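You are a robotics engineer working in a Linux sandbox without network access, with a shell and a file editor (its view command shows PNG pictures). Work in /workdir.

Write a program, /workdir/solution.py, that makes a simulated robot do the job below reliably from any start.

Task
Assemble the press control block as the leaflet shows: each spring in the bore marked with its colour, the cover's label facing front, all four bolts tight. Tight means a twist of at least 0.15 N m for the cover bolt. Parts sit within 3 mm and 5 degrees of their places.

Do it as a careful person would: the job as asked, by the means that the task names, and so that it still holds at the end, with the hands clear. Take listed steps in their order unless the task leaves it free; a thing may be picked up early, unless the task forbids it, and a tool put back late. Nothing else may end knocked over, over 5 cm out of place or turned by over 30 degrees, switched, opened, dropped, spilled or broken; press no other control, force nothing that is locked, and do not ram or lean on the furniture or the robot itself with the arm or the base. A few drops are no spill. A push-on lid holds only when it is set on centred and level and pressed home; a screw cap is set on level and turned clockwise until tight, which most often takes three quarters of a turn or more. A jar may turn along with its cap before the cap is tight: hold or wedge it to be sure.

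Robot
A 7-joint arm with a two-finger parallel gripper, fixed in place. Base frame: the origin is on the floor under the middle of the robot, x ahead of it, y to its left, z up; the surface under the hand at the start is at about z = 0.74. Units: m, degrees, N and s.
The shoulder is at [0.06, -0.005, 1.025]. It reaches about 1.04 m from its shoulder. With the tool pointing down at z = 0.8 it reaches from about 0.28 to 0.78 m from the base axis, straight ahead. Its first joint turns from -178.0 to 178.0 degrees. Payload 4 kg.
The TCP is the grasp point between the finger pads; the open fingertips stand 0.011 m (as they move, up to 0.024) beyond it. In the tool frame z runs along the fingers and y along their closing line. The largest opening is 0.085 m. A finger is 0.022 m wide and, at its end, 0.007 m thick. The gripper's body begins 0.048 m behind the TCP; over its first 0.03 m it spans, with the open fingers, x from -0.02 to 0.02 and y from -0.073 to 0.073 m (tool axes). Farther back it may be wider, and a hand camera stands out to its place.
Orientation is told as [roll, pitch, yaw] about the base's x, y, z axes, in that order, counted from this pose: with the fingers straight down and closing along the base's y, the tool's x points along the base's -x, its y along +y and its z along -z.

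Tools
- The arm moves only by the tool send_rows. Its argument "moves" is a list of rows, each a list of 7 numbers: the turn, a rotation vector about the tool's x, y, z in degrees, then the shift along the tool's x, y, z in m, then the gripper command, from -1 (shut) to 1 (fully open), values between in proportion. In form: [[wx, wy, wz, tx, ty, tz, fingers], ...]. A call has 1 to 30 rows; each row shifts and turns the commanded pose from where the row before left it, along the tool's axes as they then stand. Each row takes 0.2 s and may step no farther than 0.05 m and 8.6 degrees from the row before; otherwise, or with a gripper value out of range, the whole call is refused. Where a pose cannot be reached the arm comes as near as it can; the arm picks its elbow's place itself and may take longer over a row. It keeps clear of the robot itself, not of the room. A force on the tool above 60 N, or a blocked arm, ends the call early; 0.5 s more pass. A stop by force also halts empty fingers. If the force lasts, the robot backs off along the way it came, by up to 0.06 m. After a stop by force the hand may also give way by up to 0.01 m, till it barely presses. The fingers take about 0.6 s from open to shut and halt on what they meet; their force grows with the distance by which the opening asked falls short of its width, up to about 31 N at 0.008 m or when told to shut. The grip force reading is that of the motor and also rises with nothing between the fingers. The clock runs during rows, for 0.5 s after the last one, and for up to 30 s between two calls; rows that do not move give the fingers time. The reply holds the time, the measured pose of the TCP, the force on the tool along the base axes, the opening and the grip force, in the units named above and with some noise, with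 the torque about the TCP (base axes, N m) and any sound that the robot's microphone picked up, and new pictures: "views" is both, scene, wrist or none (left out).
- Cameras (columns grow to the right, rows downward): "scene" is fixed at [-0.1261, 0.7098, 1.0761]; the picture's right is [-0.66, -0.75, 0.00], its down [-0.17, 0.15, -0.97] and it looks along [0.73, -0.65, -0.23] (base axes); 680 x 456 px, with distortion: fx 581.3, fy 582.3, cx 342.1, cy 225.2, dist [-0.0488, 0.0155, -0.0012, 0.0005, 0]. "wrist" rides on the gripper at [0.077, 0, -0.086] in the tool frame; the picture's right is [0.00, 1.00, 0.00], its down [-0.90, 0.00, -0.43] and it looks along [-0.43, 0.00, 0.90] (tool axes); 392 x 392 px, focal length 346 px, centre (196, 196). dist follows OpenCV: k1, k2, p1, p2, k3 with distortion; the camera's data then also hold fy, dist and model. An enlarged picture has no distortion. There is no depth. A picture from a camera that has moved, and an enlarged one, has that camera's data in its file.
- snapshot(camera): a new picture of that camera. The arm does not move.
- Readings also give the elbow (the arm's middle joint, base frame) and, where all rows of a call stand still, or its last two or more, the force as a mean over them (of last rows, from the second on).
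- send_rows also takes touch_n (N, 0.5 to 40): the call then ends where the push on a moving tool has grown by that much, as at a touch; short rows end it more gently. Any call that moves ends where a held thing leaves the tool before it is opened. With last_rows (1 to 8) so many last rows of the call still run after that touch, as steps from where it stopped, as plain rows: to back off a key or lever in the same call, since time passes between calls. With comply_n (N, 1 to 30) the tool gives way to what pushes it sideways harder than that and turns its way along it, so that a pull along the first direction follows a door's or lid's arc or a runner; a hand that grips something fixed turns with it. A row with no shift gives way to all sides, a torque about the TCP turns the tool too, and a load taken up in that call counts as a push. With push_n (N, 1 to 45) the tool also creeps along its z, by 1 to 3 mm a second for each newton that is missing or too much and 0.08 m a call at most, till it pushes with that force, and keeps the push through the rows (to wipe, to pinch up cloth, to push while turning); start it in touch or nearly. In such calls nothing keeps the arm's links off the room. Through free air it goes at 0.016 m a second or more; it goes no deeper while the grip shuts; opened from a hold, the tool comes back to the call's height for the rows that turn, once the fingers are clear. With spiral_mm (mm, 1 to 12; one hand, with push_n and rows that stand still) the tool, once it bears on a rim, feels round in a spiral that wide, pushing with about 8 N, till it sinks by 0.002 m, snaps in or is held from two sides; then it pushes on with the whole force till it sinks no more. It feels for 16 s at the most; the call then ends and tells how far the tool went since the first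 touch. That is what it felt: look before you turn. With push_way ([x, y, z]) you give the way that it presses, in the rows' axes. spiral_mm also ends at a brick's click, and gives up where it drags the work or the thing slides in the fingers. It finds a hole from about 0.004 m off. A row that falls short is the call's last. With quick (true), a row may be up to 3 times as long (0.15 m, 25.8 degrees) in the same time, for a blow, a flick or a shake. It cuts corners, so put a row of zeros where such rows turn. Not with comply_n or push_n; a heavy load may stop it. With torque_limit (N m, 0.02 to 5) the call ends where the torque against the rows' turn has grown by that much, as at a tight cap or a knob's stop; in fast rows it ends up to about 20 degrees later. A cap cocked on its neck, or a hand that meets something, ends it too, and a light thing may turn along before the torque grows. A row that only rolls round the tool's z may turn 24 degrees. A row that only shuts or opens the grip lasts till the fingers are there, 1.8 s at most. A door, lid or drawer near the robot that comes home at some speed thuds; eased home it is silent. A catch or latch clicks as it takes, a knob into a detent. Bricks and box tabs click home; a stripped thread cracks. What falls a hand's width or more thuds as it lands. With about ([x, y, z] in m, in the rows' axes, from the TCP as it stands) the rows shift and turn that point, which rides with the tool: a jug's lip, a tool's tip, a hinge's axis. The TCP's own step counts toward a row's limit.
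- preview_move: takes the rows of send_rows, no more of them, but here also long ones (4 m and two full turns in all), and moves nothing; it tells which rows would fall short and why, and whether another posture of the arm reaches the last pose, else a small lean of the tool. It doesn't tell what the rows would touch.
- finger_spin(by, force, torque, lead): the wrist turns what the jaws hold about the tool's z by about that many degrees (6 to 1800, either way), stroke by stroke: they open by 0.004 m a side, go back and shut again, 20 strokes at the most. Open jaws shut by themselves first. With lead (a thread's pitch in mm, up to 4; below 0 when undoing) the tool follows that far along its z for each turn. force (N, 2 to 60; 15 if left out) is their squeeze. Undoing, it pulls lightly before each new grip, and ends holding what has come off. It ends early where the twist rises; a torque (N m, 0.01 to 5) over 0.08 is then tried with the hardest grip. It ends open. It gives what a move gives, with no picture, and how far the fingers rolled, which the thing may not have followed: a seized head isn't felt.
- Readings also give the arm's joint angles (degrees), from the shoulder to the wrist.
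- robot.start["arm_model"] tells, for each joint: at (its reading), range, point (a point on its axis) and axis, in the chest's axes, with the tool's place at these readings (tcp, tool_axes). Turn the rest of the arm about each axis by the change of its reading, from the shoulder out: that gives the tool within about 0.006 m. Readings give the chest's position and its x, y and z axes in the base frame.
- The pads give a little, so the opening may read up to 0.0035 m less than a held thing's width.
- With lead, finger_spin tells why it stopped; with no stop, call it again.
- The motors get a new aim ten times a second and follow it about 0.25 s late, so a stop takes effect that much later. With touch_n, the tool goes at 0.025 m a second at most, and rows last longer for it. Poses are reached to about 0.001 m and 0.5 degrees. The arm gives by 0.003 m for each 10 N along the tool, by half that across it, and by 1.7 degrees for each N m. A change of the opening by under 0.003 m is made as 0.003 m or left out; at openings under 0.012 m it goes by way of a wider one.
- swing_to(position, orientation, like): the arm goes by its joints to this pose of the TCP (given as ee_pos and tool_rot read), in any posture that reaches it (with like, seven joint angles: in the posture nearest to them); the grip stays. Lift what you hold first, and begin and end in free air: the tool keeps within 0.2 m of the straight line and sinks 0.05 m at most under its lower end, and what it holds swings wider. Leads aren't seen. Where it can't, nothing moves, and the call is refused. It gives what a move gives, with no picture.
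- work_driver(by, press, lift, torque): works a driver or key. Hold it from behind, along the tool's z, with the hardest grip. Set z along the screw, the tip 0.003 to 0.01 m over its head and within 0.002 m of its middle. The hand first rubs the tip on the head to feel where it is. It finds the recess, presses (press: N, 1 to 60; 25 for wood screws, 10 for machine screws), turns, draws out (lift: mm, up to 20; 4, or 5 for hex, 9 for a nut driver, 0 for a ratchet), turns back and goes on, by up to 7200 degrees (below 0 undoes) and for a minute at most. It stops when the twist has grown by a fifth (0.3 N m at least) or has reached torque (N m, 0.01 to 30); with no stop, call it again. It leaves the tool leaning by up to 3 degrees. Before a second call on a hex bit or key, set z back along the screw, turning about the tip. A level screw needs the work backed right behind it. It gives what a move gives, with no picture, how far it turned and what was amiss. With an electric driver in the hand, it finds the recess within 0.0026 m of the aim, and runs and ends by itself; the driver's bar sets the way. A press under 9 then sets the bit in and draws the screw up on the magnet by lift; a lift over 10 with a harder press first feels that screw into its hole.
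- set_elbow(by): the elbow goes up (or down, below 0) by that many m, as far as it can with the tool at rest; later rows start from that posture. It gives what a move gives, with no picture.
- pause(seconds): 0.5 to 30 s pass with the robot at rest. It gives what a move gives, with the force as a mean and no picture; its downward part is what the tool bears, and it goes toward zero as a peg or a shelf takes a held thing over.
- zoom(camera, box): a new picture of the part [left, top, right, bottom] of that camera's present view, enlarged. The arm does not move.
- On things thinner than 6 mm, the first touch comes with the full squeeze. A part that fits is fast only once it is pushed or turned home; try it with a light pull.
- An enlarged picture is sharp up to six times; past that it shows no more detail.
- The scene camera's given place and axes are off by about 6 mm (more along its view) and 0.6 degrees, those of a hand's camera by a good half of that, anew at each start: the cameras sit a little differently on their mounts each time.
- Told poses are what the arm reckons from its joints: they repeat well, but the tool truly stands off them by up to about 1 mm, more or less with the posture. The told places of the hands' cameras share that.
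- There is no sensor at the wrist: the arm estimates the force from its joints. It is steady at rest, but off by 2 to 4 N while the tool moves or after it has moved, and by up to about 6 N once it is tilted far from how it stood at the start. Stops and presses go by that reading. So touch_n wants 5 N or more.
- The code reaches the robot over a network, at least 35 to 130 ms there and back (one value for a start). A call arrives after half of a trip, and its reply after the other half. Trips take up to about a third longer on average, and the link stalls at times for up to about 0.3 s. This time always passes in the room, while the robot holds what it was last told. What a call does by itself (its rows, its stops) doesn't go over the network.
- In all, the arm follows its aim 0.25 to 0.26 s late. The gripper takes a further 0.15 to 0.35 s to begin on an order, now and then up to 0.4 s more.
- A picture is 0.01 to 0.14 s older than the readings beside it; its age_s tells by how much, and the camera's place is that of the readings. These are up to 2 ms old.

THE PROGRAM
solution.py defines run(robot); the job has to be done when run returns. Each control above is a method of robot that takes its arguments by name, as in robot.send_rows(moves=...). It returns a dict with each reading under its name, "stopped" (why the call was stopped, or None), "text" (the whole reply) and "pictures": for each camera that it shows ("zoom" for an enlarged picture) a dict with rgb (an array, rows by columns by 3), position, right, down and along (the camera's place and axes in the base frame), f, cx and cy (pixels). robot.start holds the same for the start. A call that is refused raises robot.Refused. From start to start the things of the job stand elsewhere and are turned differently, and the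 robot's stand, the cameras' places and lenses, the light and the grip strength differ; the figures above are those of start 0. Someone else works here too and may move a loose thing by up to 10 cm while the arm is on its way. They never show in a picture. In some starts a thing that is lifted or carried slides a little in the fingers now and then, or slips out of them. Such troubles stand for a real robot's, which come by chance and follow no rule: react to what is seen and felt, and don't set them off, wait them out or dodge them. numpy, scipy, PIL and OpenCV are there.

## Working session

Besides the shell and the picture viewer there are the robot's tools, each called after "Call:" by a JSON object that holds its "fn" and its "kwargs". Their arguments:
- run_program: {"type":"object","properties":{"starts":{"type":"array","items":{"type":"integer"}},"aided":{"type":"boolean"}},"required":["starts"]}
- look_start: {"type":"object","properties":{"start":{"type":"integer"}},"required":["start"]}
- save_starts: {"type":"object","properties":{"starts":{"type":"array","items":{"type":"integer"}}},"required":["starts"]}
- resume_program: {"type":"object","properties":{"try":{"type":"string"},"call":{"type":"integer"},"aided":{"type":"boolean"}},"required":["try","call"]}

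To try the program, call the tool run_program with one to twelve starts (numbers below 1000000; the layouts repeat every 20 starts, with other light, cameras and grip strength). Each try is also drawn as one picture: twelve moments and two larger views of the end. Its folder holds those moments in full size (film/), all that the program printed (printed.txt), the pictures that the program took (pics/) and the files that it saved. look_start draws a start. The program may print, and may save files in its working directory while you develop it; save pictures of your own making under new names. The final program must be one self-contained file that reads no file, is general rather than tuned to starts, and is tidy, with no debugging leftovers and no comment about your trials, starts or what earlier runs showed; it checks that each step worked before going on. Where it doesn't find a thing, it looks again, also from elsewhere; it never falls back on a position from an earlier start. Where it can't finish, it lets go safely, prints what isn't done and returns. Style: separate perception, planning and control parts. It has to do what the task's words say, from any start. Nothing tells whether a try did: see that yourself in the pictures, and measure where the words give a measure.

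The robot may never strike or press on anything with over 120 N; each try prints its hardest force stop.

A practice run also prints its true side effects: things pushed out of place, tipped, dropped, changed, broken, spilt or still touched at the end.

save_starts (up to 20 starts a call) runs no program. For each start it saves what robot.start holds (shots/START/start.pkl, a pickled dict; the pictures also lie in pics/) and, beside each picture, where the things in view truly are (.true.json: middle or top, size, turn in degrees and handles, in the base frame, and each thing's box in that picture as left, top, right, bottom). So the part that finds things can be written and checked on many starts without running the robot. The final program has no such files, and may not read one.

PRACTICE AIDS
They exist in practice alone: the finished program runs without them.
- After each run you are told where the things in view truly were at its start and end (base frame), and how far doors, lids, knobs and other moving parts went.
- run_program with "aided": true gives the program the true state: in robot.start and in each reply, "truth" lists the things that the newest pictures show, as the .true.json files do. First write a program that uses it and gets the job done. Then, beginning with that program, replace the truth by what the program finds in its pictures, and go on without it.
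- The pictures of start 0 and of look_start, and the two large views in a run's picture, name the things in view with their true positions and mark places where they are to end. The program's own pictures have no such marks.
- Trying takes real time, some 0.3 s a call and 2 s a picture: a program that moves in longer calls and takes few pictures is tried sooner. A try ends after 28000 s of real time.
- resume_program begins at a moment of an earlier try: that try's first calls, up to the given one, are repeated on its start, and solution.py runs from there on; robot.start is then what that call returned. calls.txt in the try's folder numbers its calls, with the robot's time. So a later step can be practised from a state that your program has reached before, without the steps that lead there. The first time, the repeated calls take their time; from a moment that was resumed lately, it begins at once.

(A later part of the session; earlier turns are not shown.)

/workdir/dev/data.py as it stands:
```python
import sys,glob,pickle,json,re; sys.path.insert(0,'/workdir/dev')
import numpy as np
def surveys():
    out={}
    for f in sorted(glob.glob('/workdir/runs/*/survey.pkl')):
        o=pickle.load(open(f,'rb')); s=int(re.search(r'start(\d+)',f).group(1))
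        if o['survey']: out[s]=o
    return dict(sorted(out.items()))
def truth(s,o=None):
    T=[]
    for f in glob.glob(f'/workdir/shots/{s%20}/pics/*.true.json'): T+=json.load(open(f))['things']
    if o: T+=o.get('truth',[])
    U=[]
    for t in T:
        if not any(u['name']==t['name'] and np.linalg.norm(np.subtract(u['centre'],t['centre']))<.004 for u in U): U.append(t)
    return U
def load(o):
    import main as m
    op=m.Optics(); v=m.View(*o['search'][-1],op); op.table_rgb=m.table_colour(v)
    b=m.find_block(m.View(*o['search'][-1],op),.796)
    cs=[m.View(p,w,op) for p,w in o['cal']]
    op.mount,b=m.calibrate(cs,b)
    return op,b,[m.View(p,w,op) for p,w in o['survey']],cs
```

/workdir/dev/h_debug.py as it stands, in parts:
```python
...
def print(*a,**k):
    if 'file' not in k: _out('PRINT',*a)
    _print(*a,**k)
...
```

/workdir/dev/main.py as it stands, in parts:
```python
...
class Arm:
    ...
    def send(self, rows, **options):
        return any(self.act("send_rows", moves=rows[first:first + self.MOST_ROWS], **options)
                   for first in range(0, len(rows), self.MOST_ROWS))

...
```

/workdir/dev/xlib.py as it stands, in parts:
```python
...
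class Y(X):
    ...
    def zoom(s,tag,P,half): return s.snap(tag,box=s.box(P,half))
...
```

```bash
cd /workdir; cat src/i_job.py
```

```text
# ======================================================================================
# The job
# ======================================================================================

TOUCH = 7.0
CREEP_STEP = 1.5 * MM
STROKE, MOST_STROKES = 240.0, 9
FIRM_TORQUE, CORNER_RISE = 0.35, 0.5 * MM
NUDGES = np.array([(x, y, 0) for x, y in ((0, 0), (-1.3, 0), (1.3, 0), (0, 1.3), (0, -1.3), (0, 0),
                                          (-2.6, 0), (2.6, 0))]) * MM
MOST_PROUD = 3.5 * MM
ATTEMPTS = 7
FAILED_FITS = ValueError, cv2.error     # raised on pictures that show too little to fit


class Job:
    """Leads the arm through the leaflet's steps, and checks each of them."""

    def __init__(self, robot):
        self.arm = Arm(robot)
        self.bench = None
        self.held = None
        self.stale = False

    # ---- Moving about ----

    def spheres(self):
        hand = hand_spheres(round(self.arm.opening, 3))
        return np.vstack([hand, self.held.held_spheres]) if self.held else hand

    def travel(self, goal):
        if self.arm.twisted and not self.held:
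            self.rise()
        *way, _ = plan_route(self.bench, self.arm.pose, goal, self.spheres())
        if way:
            self.arm.move(*way)
            self.arm.raise_elbow()
        self.arm.move(goal, rest=1)
        self.arm.settle(goal, tolerance=4 * MM)

    def view_from(self, pose):
        self.travel(pose)
        return self.arm.look()

    def rise(self):
        """Go up, over the leaflet's height."""
        self.arm.move(*climb(self.arm.pose, NOMINAL_TABLE + 0.2, 0.62))
        self.arm.move(*climb(self.arm.pose, NOMINAL_TABLE + 0.36, 0.55))
        self.arm.untwist()
        self.arm.raise_elbow()

    # ---- Handling ----

    def lower(self, pose, touch=TOUCH, creep=0.0):
        """From straight over the pose, feel down to it; tells how far over it the tool stopped.

        It creeps for the first stretch, so that a touch there doesn't shift the load in the fingers.
        """
        start = self.arm.place[2]
        self.arm.settle(pose.at_height(start))
        heights = np.arange(start - CREEP_STEP, max(start - creep, pose.place[2]), -CREEP_STEP)
        if self.arm.move(*map(pose.at_height, heights), pose, touch_n=touch):
            return self.arm.place[2] - pose.place[2]
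        return 0.0

    def take(self, grasp):
        """Come down on the thing with the fingers on either side of it, and grip it."""
        try:
            short = self.lower(grasp.pose)
            if short > 2.5 * MM:
                raise Trouble("the fingers met something on their way down")
            self.arm.settle(grasp.pose.moved(UP * (short + MM) * (short != 0)), tolerance=0.5 * MM)
        except Trouble:
            self.bench.blocked.append(grasp.pose)
            raise
        if not self.arm.grasp(grasp.width, grasp.play):
            self.arm.open_to(grasp.width + 2 * grasp.gap)
            raise Trouble("the fingers did not close on it")
        self.held = grasp
        trace("took", width=self.arm.opening * 1000, short=short / MM)

    def let_go(self):
        held, self.held = self.held, None
        self.arm.open_to(held.width + 2 * RELEASE_GAP)

    def set_down(self, pose):
        """Put what the hand holds down at the pose, and lift the hand clear of it."""
        self.travel(pose.moved(UP * 0.03))
        self.lower(pose)
        trace("set down", short=(self.arm.place[2] - pose.place[2]) / MM)
        self.let_go()
        self.arm.move(self.arm.pose.moved(turn_z(pose.heading) @ turn_x(pose.cant) @ UP * 0.04))

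    # ---- Finding things ----

    def search_block(self):
        self.rise()
        for pose in search_poses():
            self.arm.move(*sweep(self.arm.pose, pose), rest=1)
            view = self.arm.look()
            colour = table_colour(view)
            if colour is not None:
                self.arm.optics.table_rgb = view.table_rgb = colour
                if block := find_block(view, NOMINAL_TABLE + BLOCK_SIZE[2]):
                    return block
        raise Trouble("the block is not to be seen")

    def find_block_again(self):
        """Look round the block's last place, and take on the place where it is now."""
        bench, block = self.bench, self.bench.block
        spots = [(0, 0), (-0.1, 0.1), (-0.1, -0.1), (0, 0.18), (0, -0.18), (0.1, 0)]
        poses = [overview(block.point(x + MARK_X, y), 0.36) for x, y in spots]
        for pose in with_room(bench, poses, self.spheres()):
            view = self.view_from(pose)
            found = block_under_cover(view, block) if bench.covered else find_block(view, block.origin[2])
            if found and found.bore_y == block.bore_y:
                trace("block", moved=(found.origin - block.origin) / MM, yaw=found.yaw - block.yaw)
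                bench.block = replace(found, yaw=block.yaw + wrap(found.yaw - block.yaw))
                return True
        return False

    def sight_block(self, view):
        """Correct the block's place by its marks in the view; tells whether they were there."""
        block = self.bench.block
        marks = sight_marks(view, block, reach=3.5 * MM)
        if marks:
            shift = np.mean([place - block.mark(colour) for colour, place in marks.items()], axis=0)
            trace("marks", n=len(marks), shift=shift / MM)
            block.origin = block.origin + shift
        return bool(marks)

    def survey_views(self):
        views = []
        for pose in survey_poses(self.bench.block):
            self.arm.move(*sweep(self.arm.pose, pose), rest=1)
            views.append(self.arm.look())
        self.arm.untwist()
        return views

    def explore(self):
        """Find the block, learn the camera's mount from it and take stock of the table."""
        self.bench = Bench(self.search_block())
        views = self.survey_views()
        self.bench.leaflet = find_leaflet(Chart(views, self.bench.block))
        poses = with_room(self.bench, calibration_poses(self.bench.block), self.spheres())
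        result = calibrate([self.view_from(pose) for pose in poses], self.bench.block)
        if len(poses) < 4 or not result:
            raise Trouble("the sightings of the block disagree")
        self.arm.optics.mount, self.bench.block = result
        for view in views:
            view.set_mount(self.arm.optics.mount)
        self.bench = survey_bench(Chart(views, self.bench.block), self.bench)
        self.stale = False
        trace("stock", [(p.kind.name, np.round(p.top[:2], 3).tolist()) for p in self.bench.parts])

    def survey_again(self):
        """Take stock anew. Parts that are no longer where they were are searched for."""
        self.rise()
        self.arm.open_to(FULL_OPENING)
        self.find_block_again()
        self.rise()
        chart, before = Chart(self.survey_views(), self.bench.block), self.bench.parts
        self.bench = bench = survey_bench(chart, self.bench)
        seen = bench.parts
        bench.parts = [part for part in before if part.tilt == 0 and among(part, seen)]
        trace("stock", len(bench.parts), [(p.kind.name, np.round(p.top[:2], 3).tolist()) for p in seen if not among(p, bench.parts)])
        for kind in bench.missing():
            leads = [part.top for part in seen + before if part.kind is kind and not among(part, bench.parts)]
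            for lead in leads + find_leads(chart, bench, kind):
                if kind in bench.missing():
                    self.retrieve(kind, lead)
        for seat in bolt_seats() if bench.covered else assembly_seats(bench.block):
            if (seat.kind in bench.missing() and seat not in bench.filled
                    and self.is_seated(seat.kind, seat.top(bench.block))):
                bench.filled.append(seat)
        self.stale = False

    def examine(self, kind, near, again=True):
        """Look at the place from several sides; gives the part of this kind that is there, if any."""
        views = []
        self.arm.fingers = self.arm.finger_command(FULL_OPENING)
        for pose in close_views(self.bench, near):
            self.travel(pose)
            views.append(self.arm.look_closely(near, 0.03 + kind.length / 2))
        part = identify(views, self.bench, kind, near) if len(views) > 1 else None
        trace("EXAM", kind.name, views=len(views), near=near * 1000, **(dict(mid=part.middle * 1000, tilt=part.tilt, az=bearing(part.axis)) if part else {}))
        if not part or among(part, self.bench.parts):
            return None
        if again and part.tilt > 0 and flat_distance(part.middle, near) > 0.025:
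            return self.examine(kind, part.middle, again=False) or part
        return part

    def retrieve(self, kind, near):
        """If a stray part is near that place, stand it where it can be taken, and list it."""
        for _ in range(4):
            part = self.examine(kind, near)
            if not part:
                return
            ready = part.tilt == 0 and any(grasps_of(self.bench, part))
            plan = None if ready else plan_righting(self.bench, part)
            if not plan:
                return self.bench.parts.append(part)
            grasp, release = plan
            trace("righting", lean=grasp.pose.lean, roll=roll_of(grasp.pose), width=grasp.width / MM, down=release.lean, to=release.place * 1000)
            self.arm.fingers = self.arm.finger_command(grasp.width + 2 * grasp.gap)
            self.travel(grasp.pose.moved(UP * (part.solid.frame.origin[2] - part.lowest + 0.012)))
            self.take(grasp)
            self.set_down(release)
            near = carried(part, grasp.pose, release).middle

    # ---- The round parts ----

    def find_part(self, part, pose):
        """Pin the part down from the pose, or else from straight above."""
        self.travel(pose)
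        top = locate_part(self.arm.look_closely(part.top, part.kind.radius + 0.012), part, 9 * MM)
        if top is None:
            for above in with_room(self.bench, [overview(part.top, 0.24)], self.spheres()):
                self.travel(above)
                top = locate_part(self.arm.look_closely(part.top, 0.035), part, 0.014)
        if top is None:
            self.bench.parts.remove(part)
            raise Trouble(f"the {part.kind.name} is not where it was")
        part.top = top

    def fetch(self, seat):
        kind, bench = seat.kind, self.bench
        width = 2 * kind.radius
        standing = [part for part in bench.parts if part.kind is kind and part.tilt == 0]
        in_the_way = [part for part in standing if bench.block.solid.beside(part.top) < 0]
        plan = plan_transfer(bench, seat, in_the_way) or plan_transfer(bench, seat, standing)
        if not plan:
            raise Trouble(f"no {kind.name} is seen where the fingers have room")
        part, heading, grip = plan
        self.arm.fingers = self.arm.finger_command(width + 2 * FINGER_GAP)
        self.find_part(part, look_pose(bench, part, heading, grip))
        _, heading, grip = plan_transfer(bench, seat, [part]) or plan
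        trace("plan", seat.name, lean=grip.lean, roll=heading - natural_heading(part.top), top=part.top * 1000)
        self.travel(look_pose(bench, part, heading, grip))
        bench.parts.remove(part)
        self.take(Grasp(grip.pose(part.top, heading), width, part.spheres, grip=grip))

    def aim(self, seat):
        """Bring the held part over its hole; gives the heading, and where its top is when it is let go."""
        kind, held = seat.kind, self.held
        for _ in range(3):
            block = self.bench.block
            placing = plan_placing(self.bench, seat, held.grip)
            if not placing:
                raise Trouble("the fingers have no room at its seat")
            heading, drop, _ = placing
            self.travel(held.grip.pose(seat.hover(block), heading))
            mouth = block.point(*seat.hole, kind.mouth)
            if kind is BOLT:
                seen = locate_hole(self.arm.look_closely(mouth, 0.012), mouth, COVER_HOLE_RADIUS)
                if seen is not None:
                    block.origin = block.origin + seen - mouth
                    return heading, seat.top(block) + UP * drop
            else:
                mark = min(map(block.mark, COLOURS), key=lambda mark: flat_distance(mark, mouth)
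                           + (not in_sight(self.arm.pose, held.width, mark, MARK_RADIUS)))
                view = self.arm.look_closely([mouth, mark], 0.012)
                trace("HAND", kind.name, top=held.grip.top(self.arm.pose) * 1000, heading=heading)
                if self.sight_block(view) or self.sight_block(self.arm.look()):
                    return heading, seat.top(block) + UP * drop + play_of_seat(view, seat, block)
            if not self.find_block_again():
                break
        raise Trouble("its hole is not to be seen")

    def insert(self, seat):
        """Feel the held part into its hole and let it go there."""
        kind, grip = seat.kind, self.held.grip
        for nudge in NUDGES:
            heading, top = self.aim(seat)
            top = top + turn_z(heading) @ nudge
            entering = self.bench.block.origin[2] + kind.mouth + kind.length
            if self.arm.move(grip.pose(np.r_[top[:2], entering + 0.011], heading), touch_n=2 * TOUCH):
                self.arm.move(grip.pose(seat.hover(self.bench.block), heading))
                raise Trouble("something lies over its hole")
            self.lower(grip.pose(top, heading), creep=0.011 + LEAST_ENTRY)
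            entry = entering - grip.top(self.arm.pose)[2]
            trace("insert", entry=entry / MM, force=self.arm.reply["ft_force"])
            if entry > LEAST_ENTRY - 1.5 * MM:
                return self.let_go()
            self.arm.move(self.arm.pose.moved(UP * 0.015))
        raise Trouble("it does not go into its hole")

    def is_seated(self, kind, top):
        """Look from aslant whether a part of this kind has its top at that place."""
        self.travel(top_grip(FULL_OPENING / 2, -0.05, 0).pose(top, self.arm.pose.heading))
        height = proudness(self.arm.look_closely(top, kind.radius + 0.014), kind, top)
        trace("SEAT", kind.name, top=top * 1000)
        return height is not None and height < MOST_PROUD

    def press_home(self, kind, top):
        """Press on a part in its hole with the shut fingertips; tells whether it is felt at its height."""
        pose = top_grip(0, 0, 0).pose(top, self.arm.pose.heading)
        self.travel(pose.moved(UP * (kind.mouth + kind.length - kind.seated + 0.01)))
        self.arm.open_to(0)
        short = self.lower(pose.moved(-UP * 2 * MOST_PROUD), touch=1.5 * TOUCH)
        trace("pressed", short=short / MM)
        self.arm.move(self.arm.pose.moved(UP * 0.02))
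        self.arm.open_to(FULL_OPENING / 2)
        return abs(short - 2 * MOST_PROUD) < 2.5 * MM

    def fit_part(self, seat):
        if seat in self.bench.filled:
            return
        self.fetch(seat)
        self.insert(seat)
        place = seat.kind, seat.top(self.bench.block)
        if not (self.is_seated(*place) or self.press_home(*place) or self.is_seated(*place)):
            raise Trouble("it does not sit in its place")
        self.bench.filled.append(seat)

    # ---- The cover ----

    def take_fallen_cover(self, grasp):
        self.arm.fingers = self.arm.finger_command(grasp.width + 2 * grasp.gap)
        self.travel(grasp.pose.moved(UP * 0.045))
        self.bench.cover = None
        self.take(grasp)

    def lay_cover_flat(self, grasp, release, cover):
        """Take the cover from where it lies askew or awkwardly, and lay it on free table."""
        trace("laying", lean=grasp.pose.lean, roll=roll_of(grasp.pose), to=cover.origin * 1000, cant=release.cant)
        self.take_fallen_cover(grasp)
        self.set_down(release)
        self.bench.cover = cover

    def turn_cover_over(self, grasp, poses, cover):
        """Lift the cover by one end until it hangs, and lay it on free table the other way up."""
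        trace("swinging", lean=grasp.pose.lean, roll=roll_of(grasp.pose), to=cover.origin * 1000, yaw=cover.yaw)
        self.take_fallen_cover(grasp)
        self.held = hanging(grasp)
        self.arm.move(self.held.pose, step=0.012, rest=2)
        self.travel(poses[0].moved(UP * 0.03))
        short = self.lower(poses[0].moved(-UP * 0.01)) - 0.01
        trace("foot", short=short / MM, grip=self.arm.reply["gripper_force"])
        lifts = np.linspace(short, 0, len(poses))
        self.arm.move(*(pose.moved(UP * lift) for pose, lift in zip(poses, lifts)), step=0.012)
        trace("laid", force=self.arm.reply["ft_force"])
        self.let_go()
        self.arm.move(self.arm.pose.moved(UP * 0.04))
        self.bench.cover = cover

    def push_cover(self, start, end):
        trace("pushing", start=start.place * 1000, end=end.place * 1000, lean=start.lean)
        self.arm.fingers = self.arm.finger_command(PUSHING_WIDTH)
        self.travel(start.moved(UP * 0.04))
        if self.lower(start) < 2.5 * MM:
            self.arm.move(end, touch_n=3 * TOUCH)
        self.arm.move(self.arm.pose.toward(start, 0.1).moved(UP * 0.04))

    def read_label(self):
        """Turn the cover's frame so that the label is on its front; tells whether it is right side up."""
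        cover, seen = self.bench.cover, []
        self.arm.fingers = self.arm.finger_command(FULL_OPENING)
        for pose in side_views(self.bench, cover):
            direction = bearing(pose.axes @ CAMERA_ALONG)
            if any(abs(wrap(direction - other)) < 50 for other in seen):
                continue
            seen.append(direction)
            view = self.view_from(pose)
            cover = locate_cover(view, cover, 0.012)
            if not cover:
                raise Trouble("the cover is not where it was")
            evidence, upright = label_evidence([view], cover), not shows_pockets(view, cover)
            trace("label", evidence=evidence, upright=upright)
            if abs(evidence) > 0.15 or not upright:
                self.bench.cover = Frame(np.r_[cover.origin[:2], self.bench.block.table + COVER_SIZE[2]],
                                         wrap(cover.yaw + 180 * (evidence < 0)))
                return upright
        raise Trouble("the cover's label is not to be seen")

    def ready_cover(self):
        """See that the cover lies flat, right side up and with room for the fingers; gives its grip."""
        bench = self.bench
        if not bench.cover:
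            raise Trouble("the cover is not to be seen")
        for _ in range(3):
            level = not isinstance(bench.cover, Slant)
            upside_down = level and not self.read_label()
            if plan := level and not upside_down and plan_cover(bench):
                return plan
            if plan := upside_down and plan_turning_over(bench):
                self.turn_cover_over(*plan)
            elif plan := plan_laying_flat(bench):
                self.lay_cover_flat(*plan)
            elif plan := plan_pushing(bench):
                self.push_cover(*plan)
                raise Trouble("the cover had to be pushed into the open")
        raise Trouble("the cover lies where the fingers have no room")

    def fetch_cover(self):
        """Take the cover; gives the tool's heading from the cover's yaw."""
        grip, turn, gap = self.ready_cover()
        cover = self.bench.cover
        self.arm.fingers = self.arm.finger_command(COVER_SIZE[0] + 2 * gap)
        view = self.view_from(unwound(grip.pose(cover.origin + UP * 0.06, cover.yaw + turn)))
        cover = locate_cover(view, cover, 6 * MM)
        if not cover:
            raise Trouble("the cover is not where it was")
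        cover.origin[2] = self.bench.block.table + COVER_SIZE[2]
        pose = unwound(grip.pose(cover.origin, cover.yaw + turn))
        self.arm.move(pose.moved(UP * 0.035))
        self.bench.cover = None
        self.take(Grasp(pose, COVER_SIZE[0], cover_spheres(cover), gap, grip))
        return turn

    def aim_cover(self, turn):
        """Hold the cover over the block with the marks in view; gives the heading and the true grip."""
        bench, planned = self.bench, self.held.grip
        beside = unwound(planned.pose(bench.cover_seat.point(0.032, 0, 0.036), bench.block.yaw + turn))
        view = self.view_from(beside)
        trace("HAND", "cover", top=planned.top(self.arm.pose) * 1000, heading=beside.heading)
        grip = measure_grip(view, self.arm.pose, planned, cover_outline().placed(np.zeros(3), turn_z(90)))
        if not grip or abs(grip.lean - planned.lean) > 6:
            raise Trouble("it has shifted in the fingers")
        if not self.sight_block(view):
            raise Trouble("the block is not where it was")
        return beside.heading, grip

    def fit_cover(self):
        turn, bench = self.fetch_cover(), self.bench
        for nudge in NUDGES:
            heading, grip = self.aim_cover(turn)
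            pose = grip.pose(bench.cover_seat.origin + turn_z(heading) @ nudge - UP * MM, heading)
            self.arm.move(pose.moved(UP * 0.036), rest=1)
            short = self.lower(pose, touch=1.5 * TOUCH)
            trace("cover on", short=short / MM, force=self.arm.reply["ft_force"])
            if short < 4 * MM:
                break
            self.arm.move(pose.moved(UP * 0.036))
        else:
            raise Trouble("it does not go on")
        self.let_go()
        self.arm.move(self.arm.pose.moved(UP * 0.06), rest=1)
        cover = locate_cover(self.arm.look(), bench.cover_seat, 4 * MM)
        if not cover or np.linalg.norm(cover.origin - bench.cover_seat.origin) > 2.8 * MM:
            raise Trouble("it does not sit in its place")
        bench.covered = True

    # ---- The bolts ----

    def twist(self, pose, by):
        """Take the bolt's head at the pose and turn it clockwise; tells whether it then stands firm.

        The shut fingers ride over the corners of a head that stands, and are forced apart by them.
        That takes over 0.2 N m, and their opening shows it better than the arm's torque reading.
        """
        self.arm.roll(self.arm.pose.heading - pose.heading)
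        self.arm.settle(pose, tolerance=0.5 * MM)
        if not self.arm.grasp(2 * BOLT.radius, play=MM):
            raise Trouble("the fingers did not close on its head")
        self.arm.roll(by, torque_limit=FIRM_TORQUE)
        openings = []
        for _ in range(3):
            self.arm.roll(20)
            openings.append(self.arm.opening)
        trace("stroke", turned=pose.heading - self.arm.pose.heading - 60, w=np.array(openings) / MM, grip=self.arm.reply["gripper_force"], f=self.arm.reply["ft_force"], q=self.arm.reply["joint angles"][6])
        self.arm.open_to(2 * (BOLT.radius + FINGER_GAP))
        return np.ptp(openings) > CORNER_RISE

    def tighten(self, seat):
        """Run the bolt down in long strokes, until it stands firm twice in a row."""
        width, bolt = 2 * BOLT.radius, Part(BOLT, seat.top(self.bench.block))
        self.arm.fingers = self.arm.finger_command(width + 2 * FINGER_GAP)
        self.travel(overview(bolt.top, 0.19))
        top = locate_part(self.arm.look_closely(bolt.top, 0.02), bolt, 4 * MM)
        if top is None:
            raise Trouble("the bolt is not where it was")
        head = top - UP * BOLT_THREAD
        pose = top_grip(width, BOLT.grip_depth - 2 * MM, 0).pose(head, natural_heading(head))
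        self.travel(pose.moved(UP * 0.02))
        if self.lower(pose) > MM:
            raise Trouble("the fingers met something on their way down")
        wound, nearly = (replace(pose, heading=pose.heading + by) for by in (STROKE / 2 + 30, 60))
        if not any(self.twist(wound, STROKE) and self.twist(nearly, 20) for _ in range(MOST_STROKES)):
            raise Trouble("it does not come tight")
        self.arm.move(self.arm.pose.moved(UP * 0.02))
        if not self.is_seated(BOLT, head):
            raise Trouble("its head is not down on the cover")

    # ---- The whole ----

    def attempt(self, name, step, *arguments):
        """Do the step; after a trouble, put the load back, look at the bench anew and try again."""
        for _ in range(ATTEMPTS):
            try:
                if self.held:
                    self.set_down(self.held.pose)
                if self.stale and step != self.explore:
                    self.survey_again()
                step(*arguments)
                return True
            except (Trouble, *FAILED_FITS) as trouble:
                print(f"{name}: {trouble}")
                self.stale = True
                if isinstance(trouble, Dropped):
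                    self.held = None
        return False

    def withdraw(self):
        """Let go of what is still held, as low as can be, and take the hand clear."""
        with suppress(Trouble):
            if self.held:
                self.set_down(self.held.pose)
        with suppress(Trouble):
            if self.held:
                self.arm.move(self.arm.pose.at_height(self.bench.block.table), touch_n=TOUCH)
                self.let_go()
        with suppress(Trouble):
            self.rise()

    def steps(self):
        return ([(seat.name, self.fit_part, seat) for seat in assembly_seats(self.bench.block)]
                + [("cover", self.fit_cover)]
                + [(seat.name, self.fit_part, seat) for seat in bolt_seats()]
                + [(f"tightening {seat.name}", self.tighten, seat) for seat in bolt_seats()])

    def run(self):
        if not self.attempt("survey", self.explore):
            self.withdraw()
            return print("Not done: the block was not found, so nothing is assembled.")
        steps = self.steps()
        while steps and self.attempt(*steps[0]):
            steps.pop(0)
        self.withdraw()
        print("Not done: " + ", ".join(step[0] for step in steps) if steps else "The block is assembled.")


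def run(robot):
    Job(robot).run()
```

```bash
cd /workdir; sed -n 395,560p runs/050_start140/calls.txt | awk '{printf "%s | ", $0} END{print ""}' | sed 's/send_rows/sr/g' | cut -c1-6000; ls runs/050_start140/pics | sed -n 150,300p | grep png | tr '\n' ' '; cat dev/runlib.py
```

```text
395 575.8 s sr | 396 577.5 s sr | 397 577.6 s zoom | 398 580.7 s sr | 399 581.7 s sr | 400 581.8 s zoom | 401 583.1 s sr | 402 584.1 s sr | 403 585.1 s sr | 404 586.1 s sr | 405 588.1 s sr | 406 589.5 s sr | 407 592.7 s sr | 408 593.7 s sr | 409 593.8 s zoom | 410 594.7 s sr | 411 597.7 s sr | 412 598.5 s sr | 413 599.6 s sr | 414 599.6 s zoom | 415 600.6 s sr | 416 601.6 s sr | 417 602.6 s sr | 418 603.5 s sr | 419 606.5 s sr | 420 607.2 s sr | 421 608.3 s sr | 422 608.4 s zoom | 423 609.3 s sr | 424 610.3 s sr | 425 613.7 s sr | 426 614.9 s sr | 427 616.1 s sr | 428 617.1 s sr | 429 617.2 s zoom | 430 620.0 s sr | 431 621.0 s sr | 432 621.1 s zoom | 433 622.4 s sr | 434 623.4 s sr | 435 624.4 s sr | 436 625.4 s sr | 437 627.4 s sr | 438 628.4 s sr | 439 631.5 s sr | 440 632.5 s sr | 441 632.6 s zoom | 442 633.5 s sr | 443 634.5 s sr | 444 635.5 s sr | 445 636.5 s sr | 446 639.5 s sr | 447 640.3 s sr | 448 641.4 s sr | 449 641.5 s zoom | 450 642.4 s sr | 451 643.4 s sr | 452 646.3 s sr | 453 647.1 s sr | 454 648.2 s sr | 455 648.3 s zoom | 456 649.2 s sr | 457 650.2 s sr | 458 651.1 s sr | 459 652.1 s sr | 460 655.5 s sr | 461 656.7 s sr | 462 657.9 s sr | 463 658.9 s sr | 464 659.0 s zoom | 465 661.9 s sr | 466 662.9 s sr | 467 662.9 s zoom | 468 664.2 s sr | 469 665.2 s sr | 470 666.2 s sr | 471 667.2 s sr | 472 669.2 s sr | 473 670.4 s sr | 474 673.4 s sr | 475 674.4 s sr | 476 674.5 s zoom | 477 675.4 s sr | 478 676.4 s sr | 479 679.4 s sr | 480 680.2 s sr | 481 681.3 s sr | 482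 681.4 s zoom | 483 682.3 s sr | 484 683.3 s sr | 485 684.3 s sr | 486 685.2 s sr | 487 688.1 s sr | 488 688.9 s sr | 489 690.0 s sr | 490 690.0 s zoom | 491 691.0 s sr | 492 692.0 s sr | 493 693.0 s sr | 494 693.9 s sr | 495 697.3 s sr | 496 698.5 s sr | 497 699.7 s sr | 498 700.7 s sr | 499 700.8 s zoom | 500 704.2 s sr | 501 704.3 s zoom | 502 705.7 s sr | 503 708.3 s sr | 504 709.3 s sr | 505 710.5 s sr | 506 712.1 s sr | 507 713.7 s sr | 508 715.1 s sr | 509 716.7 s sr | 510 718.1 s sr | 511 718.2 s snapshot | 512 719.0 s sr | 513 720.0 s sr | 514 723.1 s sr | 515 723.2 s snapshot | 516 725.0 s sr | 517 725.1 s snapshot | 518 726.7 s sr | 519 726.8 s snapshot | 520 728.6 s sr | 521 728.7 s snapshot | 522 730.5 s sr | 523 730.6 s snapshot | 524 732.4 s sr | 525 732.4 s snapshot | 526 734.5 s sr | 527 734.6 s snapshot | 528 736.4 s sr | 529 736.5 s snapshot | 530 738.2 s sr | 531 738.3 s snapshot | 532 739.9 s sr | 533 740.0 s snapshot | 534 742.4 s sr | 535 742.5 s snapshot | 536 744.1 s sr | 537 744.2 s snapshot | 538 752.3 s sr | 539 753.3 s sr | 540 753.4 s zoom | 541 758.0 s sr | 542 763.0 s set_elbow | 543 764.0 s sr | 544 764.1 s zoom | 545 769.5 s sr | 546 774.8 s set_elbow | 547 775.7 s sr | 548 775.8 s zoom | 549 781.4 s sr | 550 782.4 s sr | 551 782.5 s zoom | 552 784.2 s sr | 553 785.2 s sr | 554 786.2 s sr | 555 787.2 s sr | 556 789.9 s sr | 557 790.9 s sr | 558 791.9 s sr | 559 792.9 s sr | 560 793.9 s sr | 
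315_wrist.png 317_wrist.png 319_wrist.png 321_wrist.png 323_wrist.png 325_wrist.png 327_wrist.png 329_wrist.png 331_wrist.png 333_wrist.png 335_wrist.png 337_wrist.png 341_zoom.png 343_zoom.png 345_zoom.png 365_zoom.png 367_zoom.png 369_zoom.png 374_zoom.png 385_zoom.png 395_zoom.png 398_zoom.png 407_zoom.png 417_zoom.png 420_zoom.png 432_zoom.png 442_zoom.png 445_zoom.png 454_zoom.png 459_zoom.png 468_zoom.png 475_zoom.png 478_zoom.png 487_zoom.png 496_zoom.png 502_zoom.png 511_zoom.png 514_zoom.png 524_zoom.png 530_zoom.png 538_zoom.png 547_zoom.png 549_zoom.png 560_wrist.png 564_wrist.png 566_wrist.png 568_wrist.png 570_wrist.png 572_wrist.png 574_wrist.png 576_wrist.png 578_wrist.png 580_wrist.png 582_wrist.png 584_wrist.png 587_wrist.png 590_zoom.png 594_zoom.png 598_zoom.png 601_zoom.png 617_wrist.png 621_wrist.png 623_wrist.png 625_wrist.png 627_wrist.png 629_wrist.png 631_wrist.png 633_wrist.png 635_wrist.png 637_wrist.png 639_wrist.png 642_wrist.png 644_wrist.png 647_zoom.png 649_zoom.png 653_zoom.png from data import *; import cv2, os
def pics(run):
    fs=[f for f in glob.glob(f'/workdir/runs/{run}/pics/*.png') if 'scene' not in f and not f.endswith('/000_wrist.png')]
    return [None]+sorted(fs,key=lambda f:int(os.path.basename(f).split('_')[0]))
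def pic(f):
    p=json.load(open(f.replace('.png','.json'))); p['rgb']=cv2.imread(f)[...,::-1].copy(); return p
```

View /workdir/runs/050_start140/film.png

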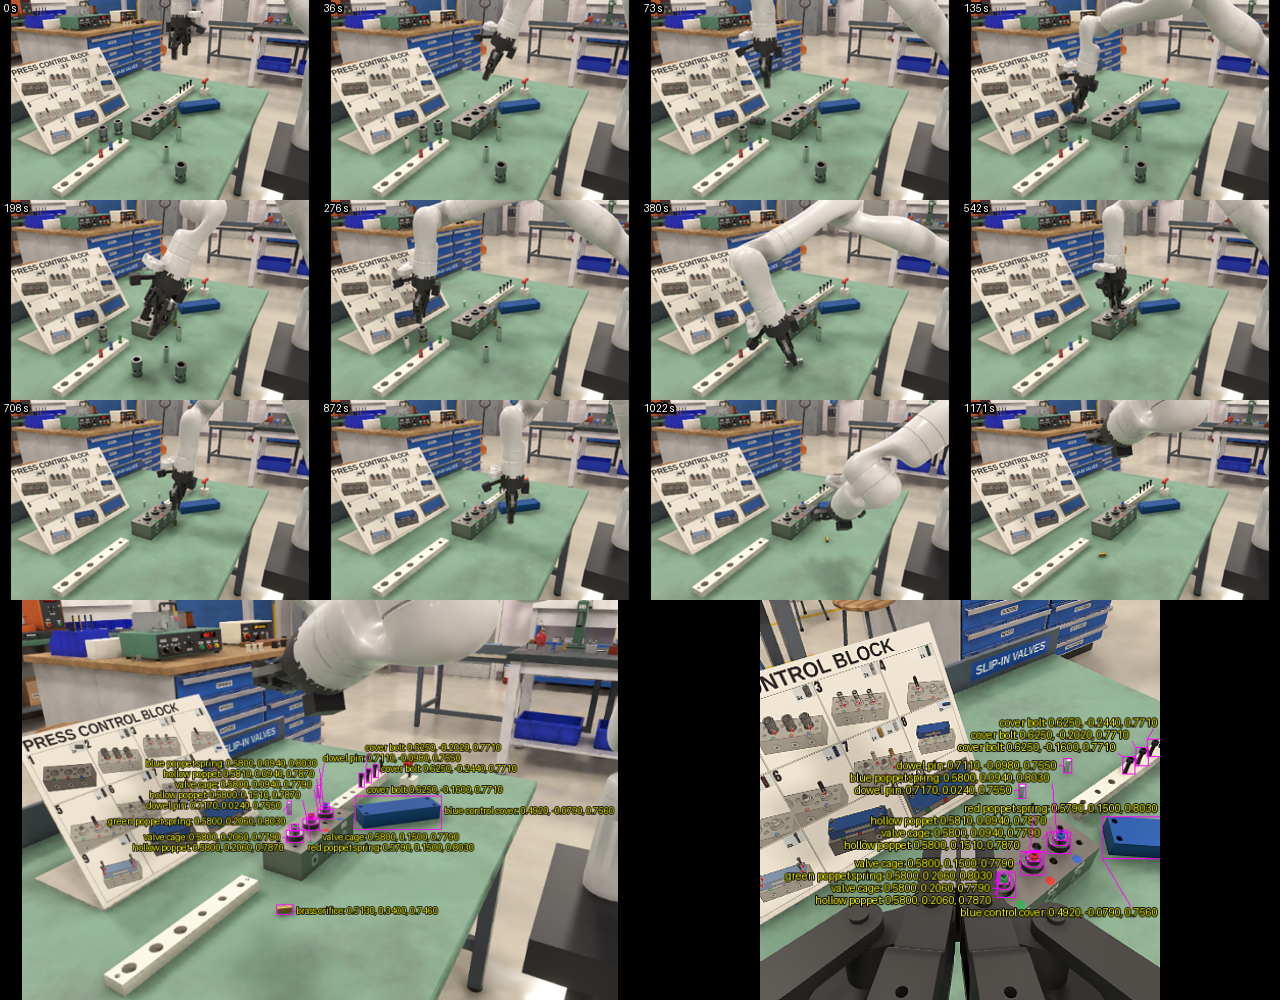

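```bash
cd /workdir; cat > dev/sheet140.py <<'E'
import glob,os,cv2,numpy as np,sys
fs=sorted(glob.glob('runs/050_start140/pics/*_zoom.png'),key=lambda f:int(os.path.basename(f).split('_')[0]))
fs=[f for f in fs if int(os.path.basename(f).split('_')[0])>=538]
ims=[]
for f in fs:
    im=cv2.resize(cv2.imread(f),(220,220)); cv2.putText(im,os.path.basename(f).split('_')[0],(3,15),0,.5,(0,255,255),1); ims.append(im)
while len(ims)%7: ims.append(np.zeros_like(ims[0]))
cv2.imwrite('dev/t.png',np.vstack([np.hstack(ims[i:i+7]) for i in range(0,len(ims),7)]))
print(len(fs))
E
python3 dev/sheet140.py; cat src/h_arm.py
```

```text
25
# ======================================================================================
# Control
# ======================================================================================

class Trouble(Exception):
    """A step went wrong in a way that another attempt may mend."""


class Dropped(Trouble):
    """The held thing has left the fingers."""


class Arm:
    """Moves the tool along poses, works the gripper and takes pictures."""

    LONGEST_STEP, WIDEST_TURN, WIDEST_ROLL, MOST_ROWS = 0.047, 7.5, 23.5, 30
    FINEST_PIXEL, ELBOW_DRIFT = 0.18 * MM, 0.12

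    def __init__(self, robot):
        self.robot = robot
        self.optics = Optics()
        self.bias = np.zeros(3)
        self.note(robot.start)
        self.fingers = self.finger_command(self.opening)

    def call(self, control, **arguments):
        try:
            return getattr(self.robot, control)(**arguments)
        except self.robot.Refused as refusal:
            raise Trouble(f"{control} was refused: {refusal}") from None

    def note(self, reply):
        self.reply = reply
        self.opening = reply["grip_width"]
        self.place = reply["ee_pos"] + self.bias
        self.axes = Rotation.from_euler("xyz", reply["tool_rot"], degrees=True).as_matrix() @ TOOL_DOWN

    @property
    def pose(self):
        """The measured pose; its heading tells how far the wrist is wound."""
        heading, cant, lean = Rotation.from_matrix(self.axes @ TOOL_DOWN).as_euler("ZXY", degrees=True)
        wound = natural_heading(self.place) + self.reply["joint angles"][6]
        return Pose(self.place, wound + wrap(heading - wound), lean, cant)

    @staticmethod
    def finger_command(opening):
        return float(np.clip(2 * opening / FULL_OPENING - 1, -1, 1))

    def still_rows(self, count):
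        return [[0, 0, 0, 0, 0, 0, self.fingers]] * count

    def rows_along(self, poses, step):
        """Rows from the measured pose through the poses, so that no error builds up."""
        rows, start, place, axes = [], self.pose, self.place, self.axes
        for goal in poses:
            turn = np.linalg.norm(goal.angles - start.angles)
            count = int(max(np.linalg.norm(goal.place - start.place) / step,
                            turn / self.WIDEST_TURN)) + 1
            for share in np.arange(1, count + 1) / count:
                pose = start.toward(goal, share)
                turn = Rotation.from_matrix(axes.T @ pose.axes).as_rotvec(degrees=True)
                rows.append([*turn.tolist(), *((pose.place - place) @ axes).tolist(), self.fingers])
                place, axes = pose.place, pose.axes
            start = goal
        return rows

    def act(self, control, **arguments):
        """Use a control that moves the arm; tells whether a touch that was asked for ended the move."""
        self.note(self.call(control, **arguments))
        stop = self.reply["stopped"]
        if stop and "left the tool" in stop:
            raise Dropped("it slipped out of the fingers")
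        if stop and not ("as was asked" in stop or "torque" in stop):
            raise Trouble(stop)
        return bool(stop)

    def send(self, rows, **options):
        return any(self.act("send_rows", moves=rows[first:first + self.MOST_ROWS], **options)
                   for first in range(0, len(rows), self.MOST_ROWS))

    def move(self, *poses, step=LONGEST_STEP, rest=0, **options):
        return self.send(self.rows_along(poses, step) + self.still_rows(rest), **options)

    def roll(self, by, **options):
        """Turn the tool clockwise about its own axis."""
        count = int(abs(by) / self.WIDEST_ROLL) + 1
        return self.send([[0, 0, by / count, 0, 0, 0, self.fingers]] * count, **options)

    def error_to(self, pose):
        """How far the fingertips are from where the pose has them."""
        turn = Rotation.from_matrix(self.axes.T @ pose.axes).magnitude()
        return max(np.linalg.norm(self.place - pose.place), 0.05 * turn)

    def settle(self, pose, tolerance=0.35 * MM):
        """Correct what the last move left over."""
        for _ in range(3):
            if self.error_to(pose) < tolerance:
                return
            self.move(pose, rest=1)
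        if self.error_to(pose) > tolerance + 1.5 * MM:
            trace("short", goal=pose.place, h=pose.heading, l=pose.lean, at=self.place, q=self.reply["joint angles"])
            raise Trouble("the arm falls short of its pose")

    def open_to(self, opening):
        self.fingers = self.finger_command(opening)
        self.send(self.still_rows(1))

    def grasp(self, width, play):
        """Shut the fingers; tells whether they hold something of that width, or up to `play` less."""
        self.open_to(0)
        if self.opening > width + 1.5 * MM:
            self.send(self.still_rows(3))
        return -play - 2.5 * MM < self.opening - width < 2.5 * MM

    def raise_elbow(self):
        """Bring the elbow back up if it has drifted to the side."""
        _, normal = wrist_of(self.pose)
        if abs((self.reply["elbow"] - SHOULDER) @ normal) > self.ELBOW_DRIFT:
            self.act("set_elbow", by=0.3)
            trace("elbow", to=self.reply["joint angles"])

    @property
    def twisted(self):
        """Whether the shoulder or the wrist has swung round from the usual posture."""
        swing, pitch, _, _, twist, bend, _ = self.reply["joint angles"]
        return pitch < 0 or bend < 0 or abs(twist) > 120 or abs(swing - bearing(wrist_of(self.pose)[0])) > 90

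    def untwist(self):
        """In free air: go back to the usual posture."""
        if self.twisted:
            trace("swing", q=self.reply["joint angles"])
            pose = self.pose
            roll = float(np.clip(pose.heading - natural_heading(pose.place), -170, 170))
            self.act("swing_to", position=list(self.reply["ee_pos"]),
                     orientation=list(self.reply["tool_rot"]),
                     like=[bearing(wrist_of(pose)[0]), 25, 0, 85, 0, 70, roll])
            trace("swung", q=self.reply["joint angles"])

    def view_of(self, picture):
        """The picture as a view. Its camera's place also shows how far the arm's readings are off."""
        view = View(picture, self.opening, self.optics)
        self.bias = self.bias + 0.25 * np.clip(view.tool_place - self.place, -MM, MM)
        self.note(self.reply)
        return view

    def look(self):
        return self.view_of(self.call("snapshot", camera="wrist")["pictures"]["wrist"])

    def look_closely(self, points, margin):
        """An enlarged picture that holds the points and `margin` around them."""
        mount = self.optics.mount
        seen = ((np.atleast_2d(points) - self.place) @ self.axes - CAMERA_PLACE) @ CAMERA_AXES
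        seen = (seen - mount[:3]) @ Rotation.from_rotvec(mount[3:]).as_matrix()
        camera = self.robot.start["pictures"]["wrist"]
        pixels = (camera["cx"], camera["cy"]) + camera["f"] * seen[:, :2] / seen[:, 2:]
        size = len(camera["rgb"])
        scale = camera["f"] / seen[:, 2].min()
        half = np.ptp(pixels, axis=0).max() / 2 + scale * margin + 0.02 * camera["f"]
        half = float(np.clip(half, min(scale * self.FINEST_PIXEL, 1) * size / 2, size / 2))
        x, y = np.clip((pixels.min(axis=0) + pixels.max(axis=0)) / 2, half, size - half).tolist()
        reply = self.call("zoom", camera="wrist", box=[x - half, y - half, x + half, y + half])
        return self.view_of(reply["pictures"]["zoom"])
```

View /workdir/dev/t.png

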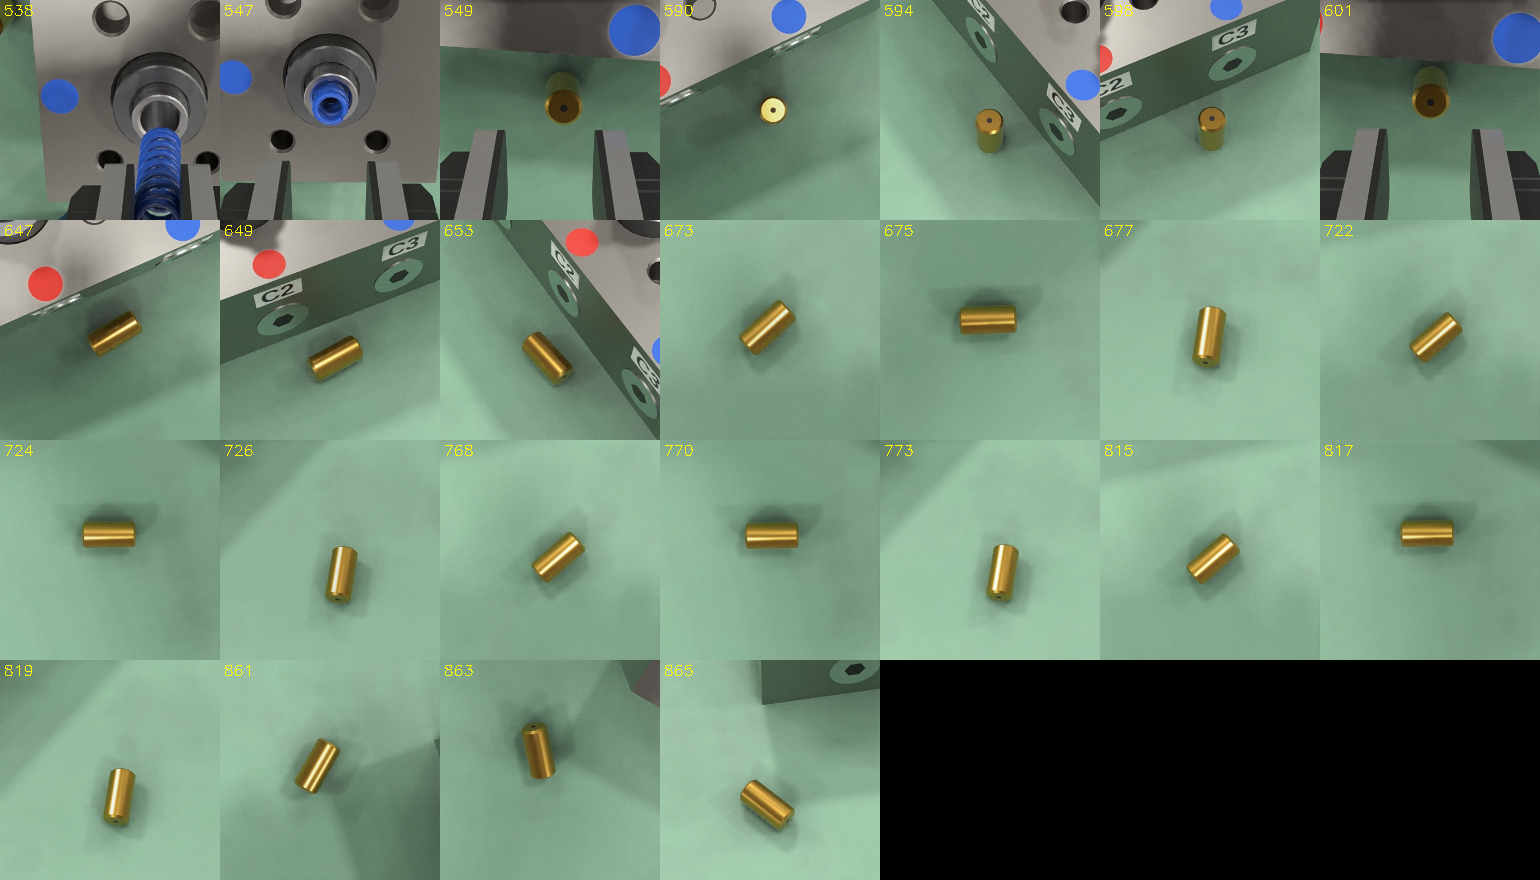

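```bash
cd /workdir; grep -n "class Grasp" -A22 src/g_plan.py | head -60; grep -n "ORIFICE" src/a_model.py; cat > solution.py <<'E'
def run(robot):
    print(robot.start["text"])
    for k in range(2):
        r = robot.send_rows(moves=[[0,0,0,0,0,0,-1]]*2)
        print(r["grip_width"], r["gripper_force"], r["ee_pos"], r["tool_rot"])
    robot.snapshot(camera="wrist")
    robot.zoom(camera="wrist", box=[130,220,262,352])
E
```

```text
30:class Grasp:
31-    """How a thing is taken: the pose, the thing's width and spheres, and the fingers' gap to it."""
32-    pose: Pose
33-    width: float
34-    spheres: np.ndarray
35-    gap: float = FINGER_GAP
36-    grip: Grip = None
37-    play: float = 0.0   # how much farther the fingers may close as they turn the thing
38-
39-    @property
40-    def held_spheres(self):
41-        """The thing's spheres in the tool's frame."""
42-        return np.c_[(self.spheres[:, :3] - self.pose.place) @ self.pose.axes, self.spheres[:, 3]]
43-
44-
45-def clearance(poses, spheres, solids, table):
46-    """For each pose, how near the spheres come to the solids or the table."""
47-    points = np.array([pose.place + spheres[:, :3] @ pose.axes.T for pose in poses])
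48-    gaps = points[..., 2] - table
49-    for solid in solids:
50-        gaps = np.minimum(gaps, solid.distance(points))
51-    return (gaps - spheres[:, 3]).min(axis=1)
52-
29:ORIFICE_HOLE = (16 * MM, -28 * MM)
89:ORIFICE = Kind("orifice", "brass", 6, 24, 6, grip_depth=9, mouth=0, seated=12,
95:PARTS_LIST = {CAGE: 3, POPPET: 3, **dict.fromkeys(SPRINGS.values(), 1), ORIFICE: 1, DOWEL: 2, BOLT: 4}
```

Call:
{"fn": "resume_program", "kwargs": {"try": "050_start140", "call": 505, "aided": true}}

```text
start 140: the program ran to its end; ended at 713 s after 4 calls; force stops 0; side effects: lg jet is still touched; picture: runs/051_start140/film.png
truly, at the start (base frame, m): valve cage middle [0.666, 0.271, 0.767], turned -66.0 degrees; hollow poppet middle [0.434, 0.325, 0.767], turned -10.0 degrees; green poppet spring middle [0.605, 0.335, 0.766], turned -90.0 degrees; valve cage middle [0.682, 0.334, 0.767], turned 115.0 degrees; hollow poppet middle [0.68, 0.412, 0.767], turned -100.0 degrees; red poppet spring middle [0.605, 0.427, 0.766], turned -90.0 degrees; valve cage middle [0.359, 0.377, 0.767], turned 57.0 degrees; hollow poppet middle [0.453, 0.199, 0.767], turned -92.0 degrees; blue poppet spring middle [0.605, 0.381, 0.766], turned -90.0 degrees; dowel pin middle [0.717, 0.024, 0.755], turned -172.0 degrees; dowel pin middle [0.711, -0.098, 0.755], turned -154.0 degrees; brass orifice middle [0.513, 0.109, 0.752], turned 154.0 degrees; blue control cover middle [0.492, -0.079, 0.756], turned 47.0 degrees; cover bolt middle [0.625, -0.16, 0.771], turned -90.0 degrees; cover bolt middle [0.625, -0.202, 0.771], turned -90.0 degrees; cover bolt middle [0.625, -0.244, 0.771], turned -90.0 degrees
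truly, at the end (base frame, m): valve cage middle [0.58, 0.15, 0.779], turned -98.0 degrees; hollow poppet middle [0.58, 0.151, 0.787], turned 97.0 degrees; green poppet spring middle [0.58, 0.206, 0.803], turned -35.0 degrees; valve cage middle [0.58, 0.094, 0.779], turned 177.0 degrees; hollow poppet middle [0.581, 0.094, 0.787], turned -42.0 degrees; red poppet spring middle [0.579, 0.15, 0.803], turned -50.0 degrees; valve cage middle [0.58, 0.206, 0.779], turned 99.0 degrees; hollow poppet middle [0.58, 0.206, 0.787], turned -19.0 degrees; blue poppet spring middle [0.58, 0.094, 0.803], turned -42.0 degrees; dowel pin middle [0.717, 0.024, 0.755], turned -172.0 degrees; dowel pin middle [0.711, -0.098, 0.755], turned -154.0 degrees; brass orifice middle [0.517, 0.115, 0.752], turned 161.0 degrees; blue control cover middle [0.492, -0.079, 0.756], turned 47.0 degrees; steel press block middle [0.58, 0.15, 0.768], turned -90.0 degrees; red hex key middle [0.535, -0.26, 0.785], turned -90.0 degrees; press control leaflet middle [0.862, 0.281, 0.873], turned -89.0 degrees
time: 710.5
ee_pos: [0.5108, 0.1114, 0.7884]
tool_rot: [0.2, 10.2, -176.5]
ft_force: [-0.5, -0.7, 5.2]
mean force: [-0.37, -0.28, 3.7]
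wrist_torque: [0.15, 0.32, 0.03]
grip_width: 0.0
gripper_force: 17.0
joint angles: [20.1, 36.5, 6.9, 113.0, -5.3, 20.8, -6.6]
elbow: [0.2969, 0.0809, 1.363]
joints allow a turn about the tool's z of: [230.0, -250.0]
chest position: [-0.0001, -0.0002, 1.0246]
chest axes: [[1.0, 0.0, 0.0001], [0.0, 1.0, 0.0], [-0.0001, 0.0, 1.0]]
0.0 17.5 [0.5108, 0.1114, 0.7884] [0.2, 10.2, -176.5]
0.0 16.9 [0.5108, 0.1114, 0.7884] [0.2, 10.2, -176.5]
```

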